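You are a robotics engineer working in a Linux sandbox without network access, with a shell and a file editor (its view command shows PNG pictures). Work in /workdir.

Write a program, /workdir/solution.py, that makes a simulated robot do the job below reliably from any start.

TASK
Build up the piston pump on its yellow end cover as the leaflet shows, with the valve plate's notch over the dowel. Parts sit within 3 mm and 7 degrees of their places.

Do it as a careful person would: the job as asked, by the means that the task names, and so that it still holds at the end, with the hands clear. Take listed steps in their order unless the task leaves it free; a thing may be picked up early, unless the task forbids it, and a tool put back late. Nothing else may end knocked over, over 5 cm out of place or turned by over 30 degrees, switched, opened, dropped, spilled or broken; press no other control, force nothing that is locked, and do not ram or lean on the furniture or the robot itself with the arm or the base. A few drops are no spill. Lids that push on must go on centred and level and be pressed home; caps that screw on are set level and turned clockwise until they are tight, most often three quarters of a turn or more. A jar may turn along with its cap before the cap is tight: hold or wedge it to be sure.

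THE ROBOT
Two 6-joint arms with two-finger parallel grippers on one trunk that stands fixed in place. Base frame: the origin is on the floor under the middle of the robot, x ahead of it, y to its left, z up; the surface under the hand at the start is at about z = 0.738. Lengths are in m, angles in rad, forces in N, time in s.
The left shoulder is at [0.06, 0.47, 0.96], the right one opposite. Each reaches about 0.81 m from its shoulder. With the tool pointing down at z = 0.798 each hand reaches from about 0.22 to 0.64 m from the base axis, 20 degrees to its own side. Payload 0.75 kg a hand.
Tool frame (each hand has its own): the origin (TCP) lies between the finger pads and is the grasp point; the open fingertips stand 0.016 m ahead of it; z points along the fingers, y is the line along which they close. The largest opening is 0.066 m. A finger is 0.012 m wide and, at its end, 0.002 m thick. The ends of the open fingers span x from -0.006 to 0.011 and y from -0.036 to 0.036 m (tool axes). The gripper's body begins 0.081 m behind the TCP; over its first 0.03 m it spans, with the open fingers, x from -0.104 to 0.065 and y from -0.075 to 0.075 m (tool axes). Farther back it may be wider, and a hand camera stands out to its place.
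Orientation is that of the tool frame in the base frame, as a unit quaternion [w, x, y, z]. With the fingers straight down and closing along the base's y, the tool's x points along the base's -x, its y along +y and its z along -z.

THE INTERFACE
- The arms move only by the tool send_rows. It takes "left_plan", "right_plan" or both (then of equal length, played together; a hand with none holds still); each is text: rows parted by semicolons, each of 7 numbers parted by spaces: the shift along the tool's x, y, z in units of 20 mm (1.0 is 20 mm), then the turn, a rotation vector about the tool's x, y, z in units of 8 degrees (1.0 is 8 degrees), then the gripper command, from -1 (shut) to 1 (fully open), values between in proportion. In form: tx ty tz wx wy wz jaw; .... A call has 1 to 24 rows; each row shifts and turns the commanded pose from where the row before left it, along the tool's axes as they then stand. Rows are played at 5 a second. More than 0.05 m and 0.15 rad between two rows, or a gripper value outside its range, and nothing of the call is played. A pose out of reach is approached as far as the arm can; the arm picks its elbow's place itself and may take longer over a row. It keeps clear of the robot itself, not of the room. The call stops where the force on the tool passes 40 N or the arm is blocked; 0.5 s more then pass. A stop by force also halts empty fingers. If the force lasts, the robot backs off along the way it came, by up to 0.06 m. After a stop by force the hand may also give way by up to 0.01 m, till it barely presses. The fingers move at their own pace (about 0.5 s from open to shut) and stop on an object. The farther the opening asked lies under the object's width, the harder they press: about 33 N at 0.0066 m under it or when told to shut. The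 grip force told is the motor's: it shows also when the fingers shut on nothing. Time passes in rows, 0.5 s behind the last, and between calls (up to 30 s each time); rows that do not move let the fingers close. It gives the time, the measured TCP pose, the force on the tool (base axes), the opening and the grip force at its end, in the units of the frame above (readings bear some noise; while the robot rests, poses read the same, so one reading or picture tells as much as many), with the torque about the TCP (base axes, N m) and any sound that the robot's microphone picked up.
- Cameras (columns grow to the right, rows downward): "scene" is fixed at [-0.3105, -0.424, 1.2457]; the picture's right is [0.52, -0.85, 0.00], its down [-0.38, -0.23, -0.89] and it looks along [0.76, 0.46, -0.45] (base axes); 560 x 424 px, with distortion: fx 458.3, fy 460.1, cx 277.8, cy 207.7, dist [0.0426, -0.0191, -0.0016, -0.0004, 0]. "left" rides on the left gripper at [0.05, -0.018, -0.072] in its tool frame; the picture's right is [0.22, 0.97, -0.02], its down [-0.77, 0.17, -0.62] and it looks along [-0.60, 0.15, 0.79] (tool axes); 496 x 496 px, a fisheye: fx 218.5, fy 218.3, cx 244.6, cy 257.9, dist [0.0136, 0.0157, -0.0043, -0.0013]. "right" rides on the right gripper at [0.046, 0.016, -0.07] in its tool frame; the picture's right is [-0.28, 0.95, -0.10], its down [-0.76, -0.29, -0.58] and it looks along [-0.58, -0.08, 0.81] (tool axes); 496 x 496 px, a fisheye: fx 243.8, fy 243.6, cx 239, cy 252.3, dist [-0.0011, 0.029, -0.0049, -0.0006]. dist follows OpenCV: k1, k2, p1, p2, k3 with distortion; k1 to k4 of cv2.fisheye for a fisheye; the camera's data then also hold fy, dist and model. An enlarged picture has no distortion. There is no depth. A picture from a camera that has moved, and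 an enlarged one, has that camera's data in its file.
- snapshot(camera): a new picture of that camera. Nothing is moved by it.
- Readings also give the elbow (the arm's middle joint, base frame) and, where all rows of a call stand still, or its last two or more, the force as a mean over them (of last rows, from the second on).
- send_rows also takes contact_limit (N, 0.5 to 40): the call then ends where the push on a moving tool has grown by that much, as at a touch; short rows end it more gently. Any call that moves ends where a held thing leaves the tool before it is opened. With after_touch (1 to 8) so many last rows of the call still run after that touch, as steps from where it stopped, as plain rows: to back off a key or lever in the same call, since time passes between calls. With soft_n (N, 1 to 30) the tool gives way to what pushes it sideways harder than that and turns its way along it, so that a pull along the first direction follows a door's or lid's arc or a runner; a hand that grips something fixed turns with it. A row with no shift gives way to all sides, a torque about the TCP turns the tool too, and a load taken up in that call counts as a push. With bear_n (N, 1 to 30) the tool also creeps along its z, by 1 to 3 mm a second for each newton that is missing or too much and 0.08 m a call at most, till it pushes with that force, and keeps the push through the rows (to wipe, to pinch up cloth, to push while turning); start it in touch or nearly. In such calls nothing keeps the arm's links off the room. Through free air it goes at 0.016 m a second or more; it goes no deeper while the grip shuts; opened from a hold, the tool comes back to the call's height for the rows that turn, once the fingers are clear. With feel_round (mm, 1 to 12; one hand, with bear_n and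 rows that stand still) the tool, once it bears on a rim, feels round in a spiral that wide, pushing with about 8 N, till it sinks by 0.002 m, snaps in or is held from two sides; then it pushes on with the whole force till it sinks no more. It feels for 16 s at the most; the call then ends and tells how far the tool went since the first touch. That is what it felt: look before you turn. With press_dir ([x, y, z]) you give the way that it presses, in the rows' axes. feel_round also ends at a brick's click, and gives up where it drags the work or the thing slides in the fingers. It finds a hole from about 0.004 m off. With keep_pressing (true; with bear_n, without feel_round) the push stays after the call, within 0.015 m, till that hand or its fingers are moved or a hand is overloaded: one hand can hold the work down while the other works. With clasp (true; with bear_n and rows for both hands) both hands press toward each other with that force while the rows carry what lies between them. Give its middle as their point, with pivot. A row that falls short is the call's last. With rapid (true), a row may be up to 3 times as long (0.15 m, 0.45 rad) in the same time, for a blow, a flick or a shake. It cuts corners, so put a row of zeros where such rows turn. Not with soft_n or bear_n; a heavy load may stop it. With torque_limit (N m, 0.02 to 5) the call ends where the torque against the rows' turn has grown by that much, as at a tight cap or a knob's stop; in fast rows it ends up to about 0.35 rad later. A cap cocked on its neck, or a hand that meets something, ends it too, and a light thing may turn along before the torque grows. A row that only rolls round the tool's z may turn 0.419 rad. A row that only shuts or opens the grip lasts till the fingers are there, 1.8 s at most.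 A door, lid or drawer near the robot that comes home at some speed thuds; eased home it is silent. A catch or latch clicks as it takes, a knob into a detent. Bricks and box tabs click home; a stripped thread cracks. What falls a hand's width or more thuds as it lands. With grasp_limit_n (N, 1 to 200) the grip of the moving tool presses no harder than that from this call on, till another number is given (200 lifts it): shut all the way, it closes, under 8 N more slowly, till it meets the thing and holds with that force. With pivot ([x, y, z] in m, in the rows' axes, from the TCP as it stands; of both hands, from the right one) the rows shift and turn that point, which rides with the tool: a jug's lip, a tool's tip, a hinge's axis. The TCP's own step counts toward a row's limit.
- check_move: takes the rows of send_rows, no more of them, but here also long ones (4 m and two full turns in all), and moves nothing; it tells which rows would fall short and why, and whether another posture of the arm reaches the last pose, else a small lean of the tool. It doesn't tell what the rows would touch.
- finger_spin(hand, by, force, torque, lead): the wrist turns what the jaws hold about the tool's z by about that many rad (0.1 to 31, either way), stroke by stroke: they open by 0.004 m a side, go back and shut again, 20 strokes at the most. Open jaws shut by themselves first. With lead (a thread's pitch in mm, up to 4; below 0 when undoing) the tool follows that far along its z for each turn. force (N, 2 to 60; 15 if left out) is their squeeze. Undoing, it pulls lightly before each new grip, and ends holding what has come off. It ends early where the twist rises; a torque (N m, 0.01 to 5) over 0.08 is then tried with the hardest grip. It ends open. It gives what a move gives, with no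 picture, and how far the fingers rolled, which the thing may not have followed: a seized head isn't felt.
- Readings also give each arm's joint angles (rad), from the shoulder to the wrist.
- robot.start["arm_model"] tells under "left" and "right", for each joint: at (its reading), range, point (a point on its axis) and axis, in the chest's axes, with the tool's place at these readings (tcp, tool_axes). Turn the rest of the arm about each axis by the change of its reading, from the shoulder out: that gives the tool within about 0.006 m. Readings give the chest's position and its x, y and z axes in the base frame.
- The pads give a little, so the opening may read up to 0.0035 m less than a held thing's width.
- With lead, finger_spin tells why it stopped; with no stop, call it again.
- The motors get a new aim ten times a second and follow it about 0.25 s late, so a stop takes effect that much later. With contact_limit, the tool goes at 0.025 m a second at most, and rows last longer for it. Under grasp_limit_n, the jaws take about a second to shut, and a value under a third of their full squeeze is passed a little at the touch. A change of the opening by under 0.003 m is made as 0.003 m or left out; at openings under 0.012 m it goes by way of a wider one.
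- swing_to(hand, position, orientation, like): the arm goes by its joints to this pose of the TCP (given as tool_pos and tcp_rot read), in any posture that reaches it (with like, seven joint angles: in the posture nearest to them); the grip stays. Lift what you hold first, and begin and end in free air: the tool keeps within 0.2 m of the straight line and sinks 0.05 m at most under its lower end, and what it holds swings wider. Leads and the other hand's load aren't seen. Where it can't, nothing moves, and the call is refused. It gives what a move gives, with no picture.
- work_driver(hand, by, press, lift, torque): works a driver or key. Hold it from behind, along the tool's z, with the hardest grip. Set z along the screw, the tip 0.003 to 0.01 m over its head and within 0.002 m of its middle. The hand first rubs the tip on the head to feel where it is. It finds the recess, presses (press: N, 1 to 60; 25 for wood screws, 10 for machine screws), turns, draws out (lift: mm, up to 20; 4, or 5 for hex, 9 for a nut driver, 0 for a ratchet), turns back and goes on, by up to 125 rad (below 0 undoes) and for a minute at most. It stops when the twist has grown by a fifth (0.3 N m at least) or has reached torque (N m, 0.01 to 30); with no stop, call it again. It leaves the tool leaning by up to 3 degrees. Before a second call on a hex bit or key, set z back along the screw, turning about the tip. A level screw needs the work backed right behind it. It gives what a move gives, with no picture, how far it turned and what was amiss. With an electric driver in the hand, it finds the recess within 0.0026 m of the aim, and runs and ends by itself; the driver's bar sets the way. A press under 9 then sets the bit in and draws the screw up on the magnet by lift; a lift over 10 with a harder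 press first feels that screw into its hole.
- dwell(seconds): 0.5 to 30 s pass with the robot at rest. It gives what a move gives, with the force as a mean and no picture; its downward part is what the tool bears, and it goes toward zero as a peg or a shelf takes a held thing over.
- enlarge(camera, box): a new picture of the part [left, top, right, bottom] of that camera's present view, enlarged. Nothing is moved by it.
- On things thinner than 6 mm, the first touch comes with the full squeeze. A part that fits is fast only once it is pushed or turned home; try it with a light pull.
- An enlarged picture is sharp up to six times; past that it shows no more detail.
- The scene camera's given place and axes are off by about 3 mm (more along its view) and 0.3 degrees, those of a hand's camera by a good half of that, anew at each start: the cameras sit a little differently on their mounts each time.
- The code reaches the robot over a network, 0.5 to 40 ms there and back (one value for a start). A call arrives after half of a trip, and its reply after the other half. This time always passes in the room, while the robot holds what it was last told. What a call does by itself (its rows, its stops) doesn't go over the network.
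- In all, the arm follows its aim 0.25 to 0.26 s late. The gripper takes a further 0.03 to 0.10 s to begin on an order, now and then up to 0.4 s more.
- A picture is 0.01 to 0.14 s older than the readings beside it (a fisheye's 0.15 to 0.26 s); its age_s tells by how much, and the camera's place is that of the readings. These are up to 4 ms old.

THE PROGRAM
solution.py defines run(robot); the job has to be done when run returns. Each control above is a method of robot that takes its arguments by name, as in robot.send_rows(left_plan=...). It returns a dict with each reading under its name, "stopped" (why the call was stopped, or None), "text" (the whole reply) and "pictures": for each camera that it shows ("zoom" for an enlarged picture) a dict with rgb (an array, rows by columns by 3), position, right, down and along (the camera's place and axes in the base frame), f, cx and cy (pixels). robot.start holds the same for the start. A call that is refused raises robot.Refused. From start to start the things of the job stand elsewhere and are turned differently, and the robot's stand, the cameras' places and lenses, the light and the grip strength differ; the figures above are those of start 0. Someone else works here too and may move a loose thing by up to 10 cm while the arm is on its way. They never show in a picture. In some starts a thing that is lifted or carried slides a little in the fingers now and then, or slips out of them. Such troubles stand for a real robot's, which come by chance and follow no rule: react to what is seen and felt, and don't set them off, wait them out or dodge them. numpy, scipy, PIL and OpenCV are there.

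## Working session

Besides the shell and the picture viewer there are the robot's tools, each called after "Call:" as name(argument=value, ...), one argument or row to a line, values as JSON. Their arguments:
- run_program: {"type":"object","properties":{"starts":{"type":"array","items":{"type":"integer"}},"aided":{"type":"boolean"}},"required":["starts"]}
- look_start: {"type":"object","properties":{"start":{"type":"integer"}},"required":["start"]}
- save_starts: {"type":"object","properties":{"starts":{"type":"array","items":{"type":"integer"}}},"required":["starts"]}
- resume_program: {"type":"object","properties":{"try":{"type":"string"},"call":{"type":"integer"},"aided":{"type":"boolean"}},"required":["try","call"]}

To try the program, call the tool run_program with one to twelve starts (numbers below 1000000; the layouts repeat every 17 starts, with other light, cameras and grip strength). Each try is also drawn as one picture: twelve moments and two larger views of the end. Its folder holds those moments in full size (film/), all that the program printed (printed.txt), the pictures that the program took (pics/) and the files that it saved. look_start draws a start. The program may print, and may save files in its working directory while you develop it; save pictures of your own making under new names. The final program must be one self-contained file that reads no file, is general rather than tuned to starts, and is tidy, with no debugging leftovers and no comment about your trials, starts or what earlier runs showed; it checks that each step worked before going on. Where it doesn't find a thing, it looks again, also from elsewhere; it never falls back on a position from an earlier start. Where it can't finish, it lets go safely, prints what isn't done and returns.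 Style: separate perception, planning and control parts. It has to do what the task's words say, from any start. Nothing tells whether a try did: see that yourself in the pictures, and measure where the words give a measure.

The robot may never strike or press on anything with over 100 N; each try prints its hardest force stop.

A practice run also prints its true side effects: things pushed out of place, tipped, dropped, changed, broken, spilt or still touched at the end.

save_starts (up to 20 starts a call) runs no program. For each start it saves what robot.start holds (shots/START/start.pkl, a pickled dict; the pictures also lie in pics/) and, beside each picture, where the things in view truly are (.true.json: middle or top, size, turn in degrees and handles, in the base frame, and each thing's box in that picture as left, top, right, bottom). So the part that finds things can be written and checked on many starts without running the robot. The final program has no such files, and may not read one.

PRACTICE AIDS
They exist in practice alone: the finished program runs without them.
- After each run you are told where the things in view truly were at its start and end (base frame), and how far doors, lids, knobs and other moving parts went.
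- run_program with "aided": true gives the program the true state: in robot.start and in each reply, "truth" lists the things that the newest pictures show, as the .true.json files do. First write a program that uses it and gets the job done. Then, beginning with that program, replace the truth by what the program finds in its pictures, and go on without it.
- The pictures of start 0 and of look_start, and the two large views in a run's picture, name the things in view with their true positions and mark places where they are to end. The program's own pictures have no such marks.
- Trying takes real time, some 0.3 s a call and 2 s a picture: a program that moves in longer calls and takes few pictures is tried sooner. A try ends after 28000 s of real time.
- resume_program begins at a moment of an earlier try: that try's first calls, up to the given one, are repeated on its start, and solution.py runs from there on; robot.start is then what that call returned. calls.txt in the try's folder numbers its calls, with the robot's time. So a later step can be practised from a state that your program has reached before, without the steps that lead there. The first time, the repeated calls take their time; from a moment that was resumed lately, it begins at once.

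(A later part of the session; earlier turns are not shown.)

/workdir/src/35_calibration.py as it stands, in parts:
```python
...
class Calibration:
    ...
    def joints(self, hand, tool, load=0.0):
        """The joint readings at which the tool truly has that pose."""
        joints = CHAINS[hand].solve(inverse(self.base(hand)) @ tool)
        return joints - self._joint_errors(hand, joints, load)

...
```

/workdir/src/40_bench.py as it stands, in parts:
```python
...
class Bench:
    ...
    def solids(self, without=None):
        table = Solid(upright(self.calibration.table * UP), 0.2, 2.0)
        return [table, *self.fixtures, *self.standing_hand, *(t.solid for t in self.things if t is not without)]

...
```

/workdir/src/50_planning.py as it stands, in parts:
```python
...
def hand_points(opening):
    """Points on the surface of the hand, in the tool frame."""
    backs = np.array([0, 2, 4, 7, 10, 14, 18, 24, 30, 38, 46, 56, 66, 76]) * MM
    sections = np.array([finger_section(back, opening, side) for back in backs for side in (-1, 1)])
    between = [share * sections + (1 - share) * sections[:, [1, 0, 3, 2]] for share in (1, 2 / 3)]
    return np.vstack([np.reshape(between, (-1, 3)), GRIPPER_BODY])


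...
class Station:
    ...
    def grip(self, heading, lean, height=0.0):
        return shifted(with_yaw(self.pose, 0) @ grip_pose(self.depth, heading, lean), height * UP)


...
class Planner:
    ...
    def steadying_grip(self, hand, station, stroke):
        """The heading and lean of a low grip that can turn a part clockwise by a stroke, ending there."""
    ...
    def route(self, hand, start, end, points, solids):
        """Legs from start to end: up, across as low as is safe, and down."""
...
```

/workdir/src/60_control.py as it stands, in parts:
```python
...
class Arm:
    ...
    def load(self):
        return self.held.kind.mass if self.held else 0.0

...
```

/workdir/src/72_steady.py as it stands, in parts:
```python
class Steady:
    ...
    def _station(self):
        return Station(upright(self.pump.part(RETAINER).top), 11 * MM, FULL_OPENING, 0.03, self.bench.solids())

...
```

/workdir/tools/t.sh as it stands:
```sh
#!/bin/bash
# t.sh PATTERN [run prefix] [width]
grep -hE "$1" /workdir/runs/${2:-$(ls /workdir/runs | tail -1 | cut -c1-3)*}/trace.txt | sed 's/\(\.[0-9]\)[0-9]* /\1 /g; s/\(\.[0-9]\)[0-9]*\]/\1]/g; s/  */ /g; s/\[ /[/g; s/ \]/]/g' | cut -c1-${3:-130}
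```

View /workdir/v/a.png

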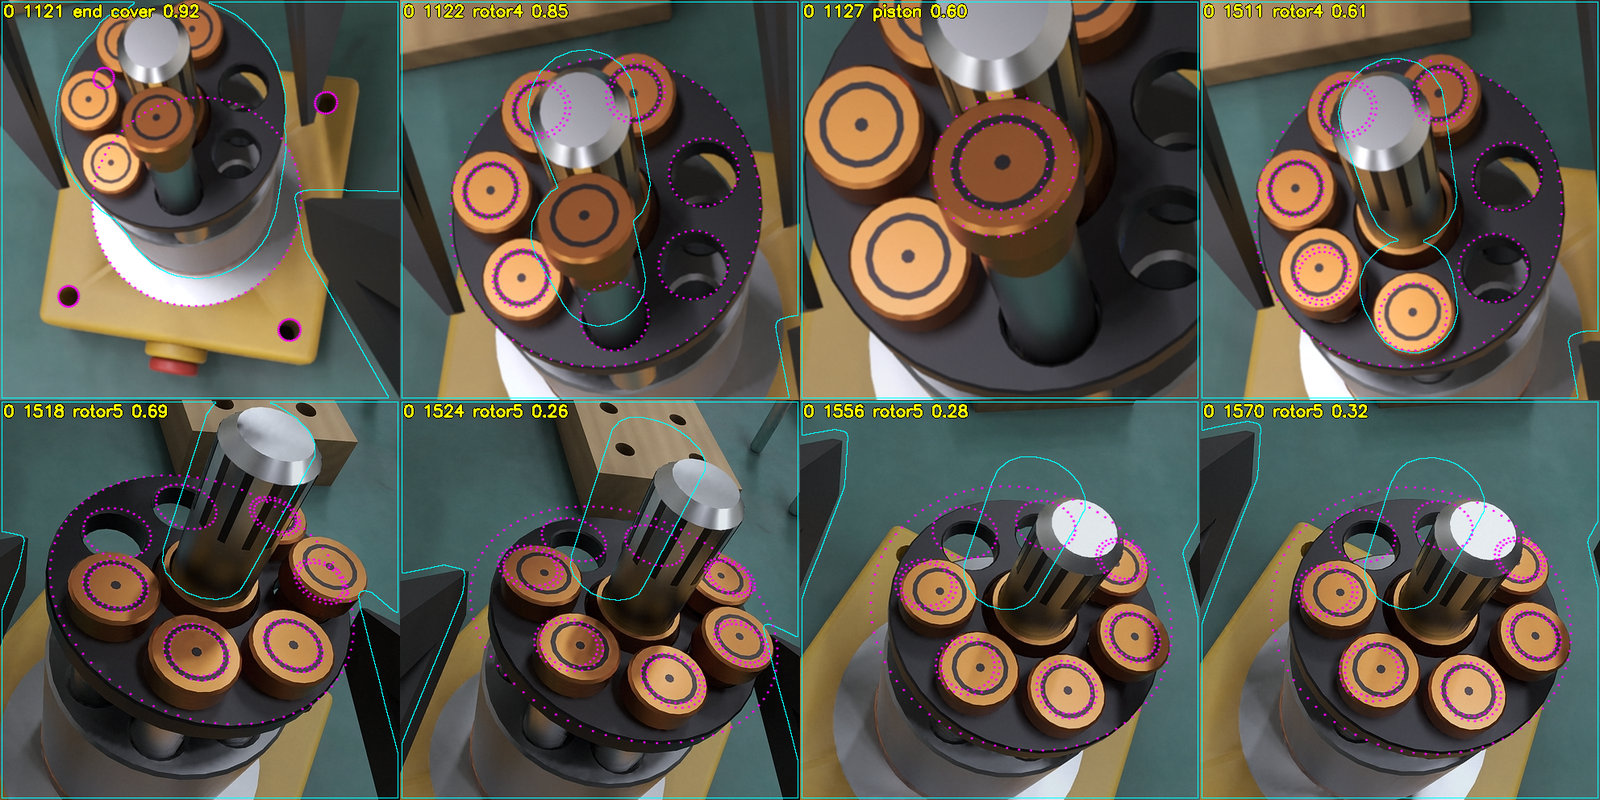

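```bash
cd /workdir; tools/t.sh "ROTOR|STEADY|rec end" 043_start8 90 | awk '$1>=607 && $1<=912' | cut -d' ' -f2,4-; tools/t.sh "." 043_start0 110 | awk '($1>=1512 && $1<=1541)' | grep -v " open" | cut -d' ' -f1,3-
```

```text
615 ROTOR left True [0.3 0.1 77.] -58.5
639 STEADY -85 68 [2.9 -0.7 11. -0.1 0.1 -0.0]
643 ROTOR right True [0.5 -0.4 77.] 147.6
647 ROTOR right True [0.4 -0.2 77.] 147.3
673 STEADY -85 68 [2.9 -0.7 11. -0.1 0.1 -0.0]
690 rec end cover [552.7 -26.3 767.8] -57.9 dz -0.0
691 ROTOR right True [0.2 -0.2 76.9] 147.6
700 ROTOR left True [0.2 -1.7 76.9] 120.4
722 STEADY -85 68 [-4.4 4.8 11.6 -0.0 -0.1 -0.0]
725 rec end cover [552.6 -26.4 767.9] -57.9 dz 0.3
726 ROTOR right True [0.6 -1.8 76.8] 119.5
731 ROTOR right True [0.5 -1.6 76.8] 119.6
775 STEADY -85 68 [-4.4 4.8 11.6 -0.0 -0.1 -0.0]
794 rec end cover [552.9 -26.4 767.8] -57.8 dz -0.0
795 ROTOR right True [0.8 -1.5 76.9] 120.8
802 ROTOR left True [0.1 -1.8 76.9] 94.1
808 ROTOR left True [-0.2 -1.9 76.9] 67.4
830 STEADY -85 68 [5.4 -2. 9.7 -0.0 0.0 -0.0]
833 rec end cover [552.7 -26.5 768.0] -57.9 dz 0.2
834 ROTOR right True [-0.0 -1.8 76.7] 67.6
838 ROTOR right True [-0.0 -1.6 76.7] 67.4
879 STEADY -85 68 [5.4 -2. 9.7 -0.0 0.0 -0.0]
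896 rec end cover [552.6 -26.8 767.9] -57.9 dz -0.0
897 ROTOR right True [0.1 -1.3 76.8] 68.4
904 ROTOR left True [-0.2 -1.1 76.8] 42.3
910 ROTOR left True [-0.1 -1.7 76.8] 15.2
1512 fit r piston q1.0 [0.3 0.4 -0.9] [-0.0 0.1 0.]
1512 SITS piston [0.2 -0.4 -1.1] 0.0
1512 CHECKPOINT ck piston
1513 follow [452.1 -61.9 842.1] [0.4 1.6 0.9]
1515 bear l 2.0 842.8 [-0.4 -0.2 -0.4] 4.0
1516 bear l 0.0 842.9 [-0.5 -0.0 -0.3] -3.0
1518 fit l retainer plate q0.6 [0.9 -1.1 -0.4] [0.6 0.3 0.0]
1518 ROTOR left True [-0.2 -0.7 76.6] -70.0
1519 follow [451.3 -63.2 842.1] [-0.6 2.0 -0.1]
1521 bear l 2.0 841.2 [-3.1 5.6 0.0] 2.9
1522 bear l 0.0 841.4 [-3.2 5.8 0.2] -5.3
1524 fit l retainer plate q0.2 [-3.9 -5.8 -0.6] [-0.5 1.0 -0.1]
1524 ROTOR left False [-0.2 -0.7 76.6] -97.0
1524 TROUBLE the retainer plate cannot be made out on the pump
1524 RECOVER
1524 CHECKPOINT rk piston
1526 follow [398.6 -402.9 983.1] [0.3 -0.2 -0.5]
1527 follow [454.7 -52.8 882.1] [0.9 -1.7 2.1]
1528 follow [455.6 -54.6 914.3] [-0.1 -0.5 1.0]
1530 follow [396.6 400.1 979.2] [-5.7 -2.8 -10.8]
1531 follow [437. -63.0 923.8] [-2.3 2.1 5.6]
1534 fit r end cover q0.4 [-2.1 -5.5 -0.4] [0.0 0.0 -2.2]
1535 follow [398.6 -402.9 983.1] [-2.4 -0.6 -1.6]
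1536 follow [420.3 -63.9 920.2] [-1.2 0.7 6.4]
1539 fit l end cover q0.9 [-1.6 -5.3 0.1] [0.2 0.0 -2.1]
1539 rec end cover [451.2 -68.6 769.5] -123.1 dz 0.3
1539 CHECKPOINT ck piston
1541 TROUBLE the arm cannot go there
1541 RECOVER
1541 CHECKPOINT rk piston
```

```bash
cd /workdir; tools/t.sh "." 043_start8 110 | awk '($1>=1254 && $1<=1289)' | grep -v " open" | cut -d' ' -f1,3- | head -24; python3 - <<'E'
from tools.ck import *
d=pickle.load(open('/workdir/runs/043_start8/log.pkl','rb'))
for e in d['log']:
    if e['t']=='send' and 1257<=e['call']<=1268: print(e['call'],e['hand'][0],e['joints'],(e['aim']-e['joints'])*1e3,'%.1f'%(e['op']*1e3),e['ft'][:3])
d=pickle.load(open('/workdir/runs/043_start0/log.pkl','rb'))
for e in d['log']:
    if e['t']=='send' and 1519<=e['call']<=1522: print(e['call'],e['hand'][0],e['joints'],(e['aim']-e['joints'])*1e3,'%.1f'%(e['op']*1e3),e['ft'][:3])
j=ck('043_start0',1539);s=j.steady;st=s._station();g=j.planner.steadying_grip('left',st,s.STROKE)
for leg in j.planner.route('left',s.arm.tool,st.grip(*g,.03),hand_points(.066),j.bench.solids()):
    print(len(leg));print(np.array([j.calibration.joints('left',t) for t in leg[::max(len(leg)//5,1)]]))
E
```

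```text
1254 fit r end cover q0.9 [0.4 -0.1 -0.2] [-0.0 0.0 0.0]
1254 rec end cover [552.9 -27.1 767.8] -57.9 dz -0.1
1255 fit r retainer plate q0.9 [0.4 0.4 1.3] [-0.3 0.1 0.2]
1255 ROTOR right True [1.3 -1.0 76.9] -143.5
1256 fit r piston q1.0 [-0.3 0.3 -1.5] [-0.0 0.0 0.]
1256 SITS piston [0.0 0.4 -1.4] 0.0
1256 CHECKPOINT ck thrust plate
1257 follow [550.2 -18.0 840.5] [-0.6 -2.2 0.8]
1258 step [-0.0 0.6 0.2] [-0.3 0.2 0.1] f -2.9
1260 bear l 2.0 838.8 [1.4 -6.8 -2.1] 7.0
1261 bear l 0.0 839.0 [1.3 -6.7 -1.9] 1.5
1263 fit l retainer plate q0.8 [-1.2 -3. 4.5] [0.6 -0.6 4.3]
1263 ROTOR left True [1.6 1.5 76.9] -156.4
1264 follow [552.8 -14.8 840.5] [0.3 0.7 2.3]
1265 step [-0.1 0.5 2.9] [-0.1 0.5 0.1] f -4.7
1266 step [-0.3 -0.7 2.0] [0.0 0.4 0.1] f 2.4
1268 REPLY stopped in row 8 (left hand): the held thing left the tool; the commanded pose is now the
1268 TROUBLE stopped in row 8 (left hand): the held thing left the tool; the commanded pose is now t
1268 RECOVER
1268 CHECKPOINT rk thrust plate
1270 follow [396.0 -399.7 976.7] [-0.7 0.1 -2.1]
1271 bear l 0.0 856.3 [-2.9 -9.1 13.3] 0.6
1273 follow [545.4 -28.0 895.9] [-0.5 0.3 4.8]
1275 follow [392.6 410.1 974.6] [-5.3 0.5 -9.1]
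1257 l [0.64 0.96 1.21 1.89 0.51 1.04] [  2.82 -30.69  18.05  12.67   3.57 -23.57] 66.0 [ 6.9 -4.6 -4.4]
1258 l [0.64 0.96 1.21 1.87 0.52 1.04] [ -9.16 -25.64  12.27  11.82  10.93 -21.49] 66.0 [ 3.2 -3.6 -2.9]
1259 l [0.63 0.96 1.21 1.86 0.52 1.04] [ -5.95 -24.83  12.12  21.35   4.55 -23.21] 56.7 [ 3.  -1.8  0.7]
1260 l [0.56 1.15 0.8  1.41 0.86 1.36] [  6.55 -12.92  47.45   5.26 -30.76 -33.7 ] 56.7 [2.3 0.8 7. ]
1261 l [0.56 1.14 0.82 1.41 0.85 1.35] [  4.56 -24.94  23.64   8.96 -17.87 -25.49] 56.7 [-1.7  3.3  1.5]
1262 l [0.56 1.15 0.82 1.41 0.84 1.35] [  4.47 -25.56  25.22   9.94  -5.95 -24.69] 66.0 [ 6.1 -2.8 -1.3]
1264 l [0.57 1.05 1.01 1.55 0.75 1.26] [  6.93 -29.96  16.97  13.84  -5.79 -20.12] 66.0 [ 8.8 -4.3 -4.2]
1265 l [0.57 1.05 1.02 1.55 0.75 1.25] [  6.65 -26.55  11.11  10.31  -2.94 -17.14] 66.0 [ 7.7 -4.9 -4.7]
1266 l [0.57 1.05 1.02 1.56 0.74 1.25] [ 4.29  2.47 -1.09  3.27  1.75 -7.38] 66.0 [-5.4  4.1  2.4]
1267 l [0.58 1.05 1.   1.55 0.74 1.26] [  2.2   -1.63   9.36  10.05   0.84 -17.27] 56.7 [-0.1  1.   2.6]
1519 l [0.79 0.83 1.46 2.23 0.52 0.78] [ 14.41 -37.99  28.46  32.03   2.71 -27.1 ] 66.1 [ 5.5 -4.9 -3.9]
1520 l [0.79 0.83 1.47 2.24 0.51 0.77] [ 13.64 -36.01  22.68  21.47   5.83 -16.37] 56.6 [ 6.  -5.2  0.2]
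1521 l [0.64 1.03 1.07 1.55 1.02 1.26] [ -1.97 -31.31  57.18   8.17 -15.43 -21.14] 56.6 [ 6.6 -5.2  2.9]
1522 l [0.64 1.03 1.07 1.54 1.01 1.27] [ -2.63 -49.46  45.03  18.29  -8.07 -24.57] 56.6 [ 5.9 -5.6 -5.3]
71
[[ 1.01  0.86  0.72 -0.14  1.2  -2.61]
 [ 0.93  0.86  0.79 -0.52  1.43 -1.64]
 [ 0.86  0.88  0.84 -0.48  1.95 -0.83]
 [ 0.79  0.9   0.87  0.18  2.26  0.2 ]
 [ 0.72  0.92  0.9   0.96  1.87  1.12]
 [ 0.64  0.96  0.92  1.35  1.09  1.47]]
6
[[0.64 0.96 0.92 1.35 1.09 1.47]
 [0.64 0.97 0.92 1.36 1.09 1.45]
 [0.64 0.98 0.93 1.37 1.08 1.43]
 [0.64 1.   0.93 1.38 1.08 1.41]
 [0.64 1.02 0.93 1.39 1.07 1.39]
 [0.64 1.03 0.93 1.4  1.07 1.38]]
```

```bash
cd /workdir; ls; wc -l src/* dev/*; cat src/10_geometry.py src/20_parts.py
```

```text
dev
exp
pics
runs
shots
solution.py
src
start0
tools
v
   235 src/10_geometry.py
   116 src/20_parts.py
   300 src/30_views.py
   114 src/35_calibration.py
    66 src/38_chart.py
   222 src/40_bench.py
   263 src/50_planning.py
    84 src/55_pump.py
   326 src/60_control.py
    43 src/65_mover.py
   104 src/70_scout.py
   114 src/72_steady.py
   152 src/74_handler.py
   117 src/76_fitter.py
   118 src/78_job.py
    15 src/90_run.py
    29 dev/aided.py
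    84 dev/hooks.py
    15 dev/resume.py
     9 dev/x1.py
    14 dev/x1base.py
    12 dev/x_tip.py
    37 dev/x_twohand.py
  2589 total
"""Build up the rotating group of an axial piston pump on its end cover.

The parts go on in the leaflet's order: valve plate, drive shaft, cylinder barrel, spring, ball
guide, retainer plate, seven pistons, thrust plate.

Geometry     rigid motions, the arms' kinematics and the shapes of the hand and the parts.
Perception   finds parts by fitting their edges in the hand cameras' pictures, and learns from
             the same fits how far the hands truly lie from their readings.
Planning     chooses hands, grips and paths that are within reach and clear of everything.
Control      drives the soft arms along those paths and closes the loop on their readings.
Job          looks, picks, fits and checks, one part after the other.
"""
import itertools
from dataclasses import dataclass, replace

import cv2
import numpy as np

# ------------------------------------------------------------------------------------------------
# Geometry
# ------------------------------------------------------------------------------------------------

MM = 1e-3
DEG = np.pi / 180
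TURN = 2 * np.pi
UP = np.array([0.0, 0.0, 1.0])
SIDE = {"left": -1, "right": 1}
OTHER = {"left": "right", "right": "left"}
norm = np.linalg.norm


def rot_x(angle):
    c, s = np.cos(angle), np.sin(angle)
    return np.array([[1, 0, 0], [0, c, -s], [0, s, c]])


def rot_y(angle):
    c, s = np.cos(angle), np.sin(angle)
    return np.array([[c, 0, s], [0, 1, 0], [-s, 0, c]])


def rot_z(angle):
    c, s = np.cos(angle), np.sin(angle)
    return np.array([[c, -s, 0], [s, c, 0], [0, 0, 1]])


def wrap(angle, period=TURN):
    return (angle + period / 2) % period - period / 2


def skew(v):
    return np.array([[0, -v[2], v[1]], [v[2], 0, -v[0]], [-v[1], v[0], 0]])


def make_pose(rotation, position=(0, 0, 0)):
    pose = np.eye(4)
    pose[:3, :3] = rotation
    pose[:3, 3] = position
    return pose


def upright(position, yaw=0.0):
    return make_pose(rot_z(yaw), position)


def shifted(pose, shift):
    return make_pose(pose[:3, :3], pose[:3, 3] + shift)


def inverse(pose):
    return make_pose(pose[:3, :3].T, -pose[:3, 3] @ pose[:3, :3])


def apply(pose, points):
    return np.asarray(points) @ pose[:3, :3].T + pose[:3, 3]


def to_pose(motion):
    """The pose given by a shift and a rotation vector."""
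    return make_pose(cv2.Rodrigues(np.array(motion[3:], float))[0], motion[:3])


def to_motion(pose):
    """The shift and the rotation vector of a pose."""
    r = pose[:3, :3]
    axis = np.array([r[2, 1] - r[1, 2], r[0, 2] - r[2, 0], r[1, 0] - r[0, 1]]) / 2
    sine = norm(axis) + 1e-15
    return np.concatenate([pose[:3, 3], axis * np.arctan2(sine, (np.trace(r) - 1) / 2) / sine])


def adjoint(pose):
    """Carries small motions from the pose's own axes into the outer frame."""
    matrix = np.zeros((6, 6))
    matrix[:3, :3] = matrix[3:, 3:] = pose[:3, :3]
    matrix[:3, 3:] = skew(pose[:3, 3]) @ pose[:3, :3]
    return matrix


def yaw_of(pose):
    return np.arctan2(pose[1, 0] - pose[0, 1], pose[0, 0] + pose[1, 1])


def with_yaw(pose, yaw):
    """The pose, turned about its own z."""
    return pose @ upright((0, 0, 0), yaw - yaw_of(pose))


def tilt_of(pose):
    return np.arctan2(norm(pose[:2, 2]), pose[2, 2])


def level_distance(a, b):
    return norm(a[:2, 3] - b[:2, 3])


def direction(heading):
    return np.array([np.cos(heading), np.sin(heading), 0.0])


def tool_rotation(heading, lean):
    """Fingers down, leaning toward the heading, with the hand's camera on top."""
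    return rot_z(heading) @ rot_y(-lean) @ np.diag([1.0, -1.0, -1.0])


def heading_of(tool):
    return np.arctan2(tool[0, 1], -tool[1, 1])


class Chain:
    """Nominal kinematics of one arm."""

    UPPER_ARM = np.hypot(0.3, 0.05955)
    ELBOW_BEND = np.arctan2(0.05955, 0.3)
    FOREARM = 0.3
    HAND = 0.19974
    ELBOW_MASS, WRIST_MASS, HAND_MASS = 0.85, 0.55, 0.6
    LOWER = np.array([-3.05, -1.8, 0.25, -3.05, -1.83, -3.05])
    UPPER = np.array([3.05, 1.22, 3.1, 3.05, 2.19, 3.05])

    def __init__(self, hand):
        self.side = SIDE[hand]
        self.shoulder = np.array([0.06, -self.side * 0.47, 0.96])

    def _links(self, q):
        base = rot_z(self.side * q[0])
        elbow = self.shoulder + base @ rot_y(q[1] + self.ELBOW_BEND)[:, 2] * self.UPPER_ARM
        forearm = base @ rot_y(q[1] + q[2] - np.pi / 2) @ rot_x(self.side * q[3])
        wrist = elbow + forearm[:, 0] * self.FOREARM
        hand = forearm @ rot_y(q[4] + np.pi / 2) @ rot_z(self.side * q[5])
        return base, elbow, forearm, wrist, make_pose(hand, wrist + hand[:, 2] * self.HAND)

    def _axes(self, base, forearm, tool):
        return np.array([self.side * UP, base[:, 1], base[:, 1],
                         self.side * forearm[:, 0], forearm[:, 1], self.side * tool[:3, 2]])

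    def forward(self, q):
        return self._links(q)[-1]

    def screws(self, q):
        """Each joint's motion per radian, as columns in the base frame."""
        base, elbow, forearm, wrist, tool = self._links(q)
        axes = self._axes(base, forearm, tool)
        points = np.array([self.shoulder, self.shoulder, elbow, wrist, wrist, wrist])
        return np.vstack([np.cross(points, axes).T, axes.T])

    def weight_torques(self, q, load):
        """Joint torques from the weight of the arm and of its load (kg)."""
        base, elbow, forearm, wrist, tool = self._links(q)
        mass = self.WRIST_MASS + self.HAND_MASS + load
        at_wrist = (self.HAND_MASS * (apply(tool, [-0.025, 0, -0.09]) - wrist)
                    + load * (tool[:3, 3] - wrist))
        at_elbow = at_wrist + mass * (wrist - elbow)
        at_shoulder = at_elbow + (mass + self.ELBOW_MASS) * (elbow - self.shoulder)
        moments = np.array([at_shoulder, at_shoulder, at_elbow, at_wrist, at_wrist, at_wrist])
        axes = self._axes(base, forearm, tool)
        return 9.81 * (axes[:, 1] * moments[:, 0] - axes[:, 0] * moments[:, 1])

    def wrist(self, tool):
        """The wrist's bearing, distance and height, seen from the shoulder."""
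        x, y, z = tool[:3, 3] - tool[:3, 2] * self.HAND - self.shoulder
        return np.array([np.arctan2(y, x), np.hypot(x, y), z])

    def bearing(self, position):
        return np.arctan2(position[1] - self.shoulder[1], position[0] - self.shoulder[0])

    def solve(self, tool):
        """Joint angles for a tool pose; out of reach, the arm is stretched toward it."""
        bearing, distance, height = self.wrist(tool)
        a, b = self.UPPER_ARM, self.FOREARM
        span = min(max(np.hypot(distance, height), 0.05), a + b - 1e-6)
        shoulder = np.arctan2(distance, height) - np.arccos((a * a + span**2 - b * b) / (2 * a * span))
        elbow = np.arccos((span**2 - a * a - b * b) / (2 * a * b))
        m = (rot_z(bearing) @ rot_y(shoulder + elbow - np.pi / 2)).T @ tool[:3, :3]
        return np.array([self.side * bearing, shoulder - self.ELBOW_BEND, elbow + self.ELBOW_BEND,
                         self.side * np.arctan2(m[1, 2], -m[2, 2]),
                         np.arctan2(np.hypot(m[1, 2], m[2, 2]), m[0, 2]),
                         self.side * np.arctan2(m[0, 1], -m[0, 0])])


CHAINS = {hand: Chain(hand) for hand in SIDE}

FULL_OPENING = 0.066
FINGER_END = 0.016


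def finger_section(back, opening, side):
    """Corners, in the tool frame, of a finger's cross-section that far back from its end."""
    low, high = -0.8 * MM - 0.38 * back, 9.2 * MM + 0.22 * back
    inner, outer = opening / 2 + 0.08 * back, opening / 2 + 1.6 * MM + 0.38 * back
    return np.array([[x, side * y, FINGER_END - back]
                     for x, y in ((low, inner), (high, inner), (high, outer), (low, outer))])


@dataclass
class Solid:
    """A prism hanging down from its pose: a rectangle of the half sizes, grown by the radius."""

    pose: np.ndarray
    height: float
    radius: float = 0.0
    half: tuple = (0.0, 0.0)

    def distances(self, points):
        local = (points - self.pose[:3, 3]) @ self.pose[:3, :3]
        x, y = abs(local[:, 0]) - self.half[0], abs(local[:, 1]) - self.half[1]
        aside = corner_distance(x, y) - self.radius
        return corner_distance(aside, abs(local[:, 2] + self.height / 2) - self.height / 2)

    def aside(self, point):
        """How far a point lies outside the prism's footprint."""
        return corner_distance(*(abs(apply(inverse(self.pose), point)[:2]) - self.half)) - self.radius


def corner_distance(a, b):
    return np.hypot(np.maximum(a, 0), np.maximum(b, 0)) + np.minimum(np.maximum(a, b), 0)


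def arc(radius, z=0.0, centre=(0.0, 0.0), start=0.0, end=TURN, polarity=0, wall=0.0, bevel=0.0):
    """Edge samples on a level arc given in mm: position, tangent, polarity, wall and bevel.

    The polarity is 1 where the inside is known to be the brighter side, -1 for the outside.
    A wall of that depth under the arc faces outward, or inward if negative; where the camera
    sees it, the outline runs along its foot. A bevel, signed likewise, shows either of its edges.
    """
    count = int(np.clip(5 * radius, 30, 90) * (end - start) / TURN)
    angle = start + (np.arange(count) + 0.5) * (end - start) / count
    c, s, one = np.cos(angle), np.sin(angle), np.ones(count)
    return np.column_stack([(centre[0] + radius * c) * MM, (centre[1] + radius * s) * MM,
                            z * MM * one, -s, c, 0 * one, np.outer(one, [polarity, wall * MM, bevel * MM])])


def cylinder_points(radius, height, rings=2):
    rim = arc(radius / MM)[::2, :3]
    return np.vstack([rim - depth * UP for depth in np.linspace(0, height, rings)])


def line(start, end, count=6):
    """Edge samples on a straight line given in mm."""
    start, along = np.array(start) * MM, np.subtract(end, start) * MM
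    return np.array([[*(start + along * (i + 0.5) / count), *(along / norm(along)), 0, 0, 0]
                     for i in range(count)])


BORES = [19.5 * MM * direction(TURN / 4 + i * TURN / 7) for i in range(7)]
DOWEL = np.array([0.0, -25.0, 3.0]) * MM


def bore_edges(radius):
    return np.vstack([arc(radius, centre=bore / MM, bevel=5.87 - radius) for bore in BORES])


@dataclass(eq=False)
class Kind:
    """A kind of part. Its frame lies in the middle of its top face, with z up."""

    name: str
    radius: float
    height: float
    curves: list              # groups of edge samples, all of which show on the real thing
    berth: float = 0.0        # how far a pedestal raises it over the board, or the rack lets it sink
    hole: float = 0.0
    mass: float = 0.0
    symmetry: int = 0         # number of equal turns; 0 for a plain round part
    tint: int = 0             # 1 if it is more red than blue, -1 if more blue than red
    grip_depth: float = 0.0   # how far under the top the fingers end
    seated: float = 0.0       # height of its top over the cover's face in the finished pump

    def __post_init__(self):
        self.edges = np.vstack(self.curves)
        self.relief = (abs(self.edges[:, 7]) - self.edges[:, 2]).max()
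        self.groups = np.repeat(np.arange(len(self.curves)), [len(c) for c in self.curves])
        self.wide = self.radius > 0.02
        self.slender = self.height > 4 * self.radius

    def edges_from(self, eye):
        """The edge samples as they show from a point in the part's frame."""
        edges = self.edges.copy()
        outward = np.cross(edges[:, 3:6], UP)
        facing = ((eye - edges[:, :3]) * outward).sum(1) * edges[:, 7] > 0
        edges[facing, 2] -= abs(edges[facing, 7])
        return edges


ON_PEDESTAL, IN_RACK = 9 * MM, -26 * MM
WIDEST_SPIGOT = 10 * MM

COVER = Kind("end cover", 70 * MM, 32 * MM,
             [arc(40.9), np.vstack([arc(4.15, centre=c, polarity=-1)
                                    for c in itertools.product((-44, 44), repeat=2)])],
             hole=30 * MM, symmetry=4, tint=1)
VALVE = Kind("valve plate", 29 * MM, 8 * MM,
             [arc(28.5, start=-80 * DEG, end=260 * DEG, bevel=0.4), arc(13.3, bevel=-1.1),
              np.vstack([arc(r, start=a - 48 * DEG, end=a + 48 * DEG)
                         for r in (16.1, 23) for a in (0, np.pi)]),
              np.vstack([line((-3, -28, 0), (-3, -23.5, 0)), line((3, -28, 0), (3, -23.5, 0)),
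                         line((-2.5, -23, 0), (2.5, -23, 0))])],
             ON_PEDESTAL, hole=12 * MM, mass=0.1, symmetry=1, grip_depth=4.8 * MM, seated=8 * MM)
SHAFT = Kind("drive shaft", 7.5 * MM, 130 * MM, [arc(5.5), arc(7.5, z=-2)],
             IN_RACK, mass=0.17, grip_depth=20 * MM, seated=108 * MM)
BARREL = Kind("cylinder barrel", 29 * MM, 44 * MM,
              [arc(28.45, bevel=0.45), arc(8.9, bevel=-1.05), bore_edges(6.6)],
              hole=8 * MM, mass=0.5, symmetry=7, grip_depth=20 * MM, seated=52 * MM)
SPRING = Kind("spring", 11 * MM, 12 * MM, [arc(10.8, z=-1.3, wall=9.4), arc(8.32, z=-1.3, wall=-9.4)],
              hole=8 * MM, mass=0.01, tint=-1, grip_depth=9 * MM, seated=64 * MM)
GUIDE = Kind("ball guide", 12 * MM, 16 * MM, [arc(7.86), arc(8.87), arc(11.82, z=-8, wall=8)],
             hole=8 * MM, mass=0.02, tint=1, grip_depth=13.5 * MM, seated=80 * MM)
RETAINER = Kind("retainer plate", 29 * MM, 5 * MM,
                [arc(28.5, bevel=0.4), arc(10.3, bevel=-0.45), bore_edges(6.25)],
                ON_PEDESTAL, hole=10 * MM, mass=0.05, symmetry=7, grip_depth=9.5 * MM, seated=77 * MM)
PISTON = Kind("piston", 7.5 * MM, 55 * MM,
              [arc(7.05, bevel=0.4), arc(5.2, polarity=-1), arc(4.37, polarity=1)],
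              IN_RACK, mass=0.04, tint=1, grip_depth=7 * MM, seated=82 * MM)
THRUST = Kind("thrust plate", 29 * MM, 10 * MM, [arc(28.45, bevel=0.45), arc(9.5, bevel=-1.5)],
              ON_PEDESTAL, hole=8 * MM, mass=0.18, grip_depth=11.5 * MM, seated=92 * MM)


def rotor(count):
    """The retainer with that many pistons home in it; its frame lies level with their heads."""
    holes = [arc(6.25, -5, bore / MM, bevel=-0.38) for bore in BORES[count:]]
    heads = [arc(radius, 0, bore / MM, polarity=polarity)
             for bore in BORES[:count] for radius, polarity in ((5.2, -1), (4.37, 1))]
    return Kind("retainer plate", 29 * MM, 10 * MM, [np.vstack([arc(28.5, -5, bevel=0.4), *holes, *heads])])


ROTORS = [rotor(count) for count in range(8)]
ORDER = [VALVE, SHAFT, BARREL, SPRING, GUIDE, RETAINER, *[PISTON] * 7, THRUST]
MOST_DISTINCT_FIRST = [VALVE, RETAINER, BARREL, THRUST, PISTON, SPRING, GUIDE, SHAFT]

BOARD_SIZE = (0.19, 0.27, 0.009)
RACK_SIZE = (0.096, 0.176, 0.03)
LEAFLET_STAND, LEAFLET_HEIGHT, LEAFLET_SLOPE = (0.193, 0.42), 0.297, 63 * DEG
```

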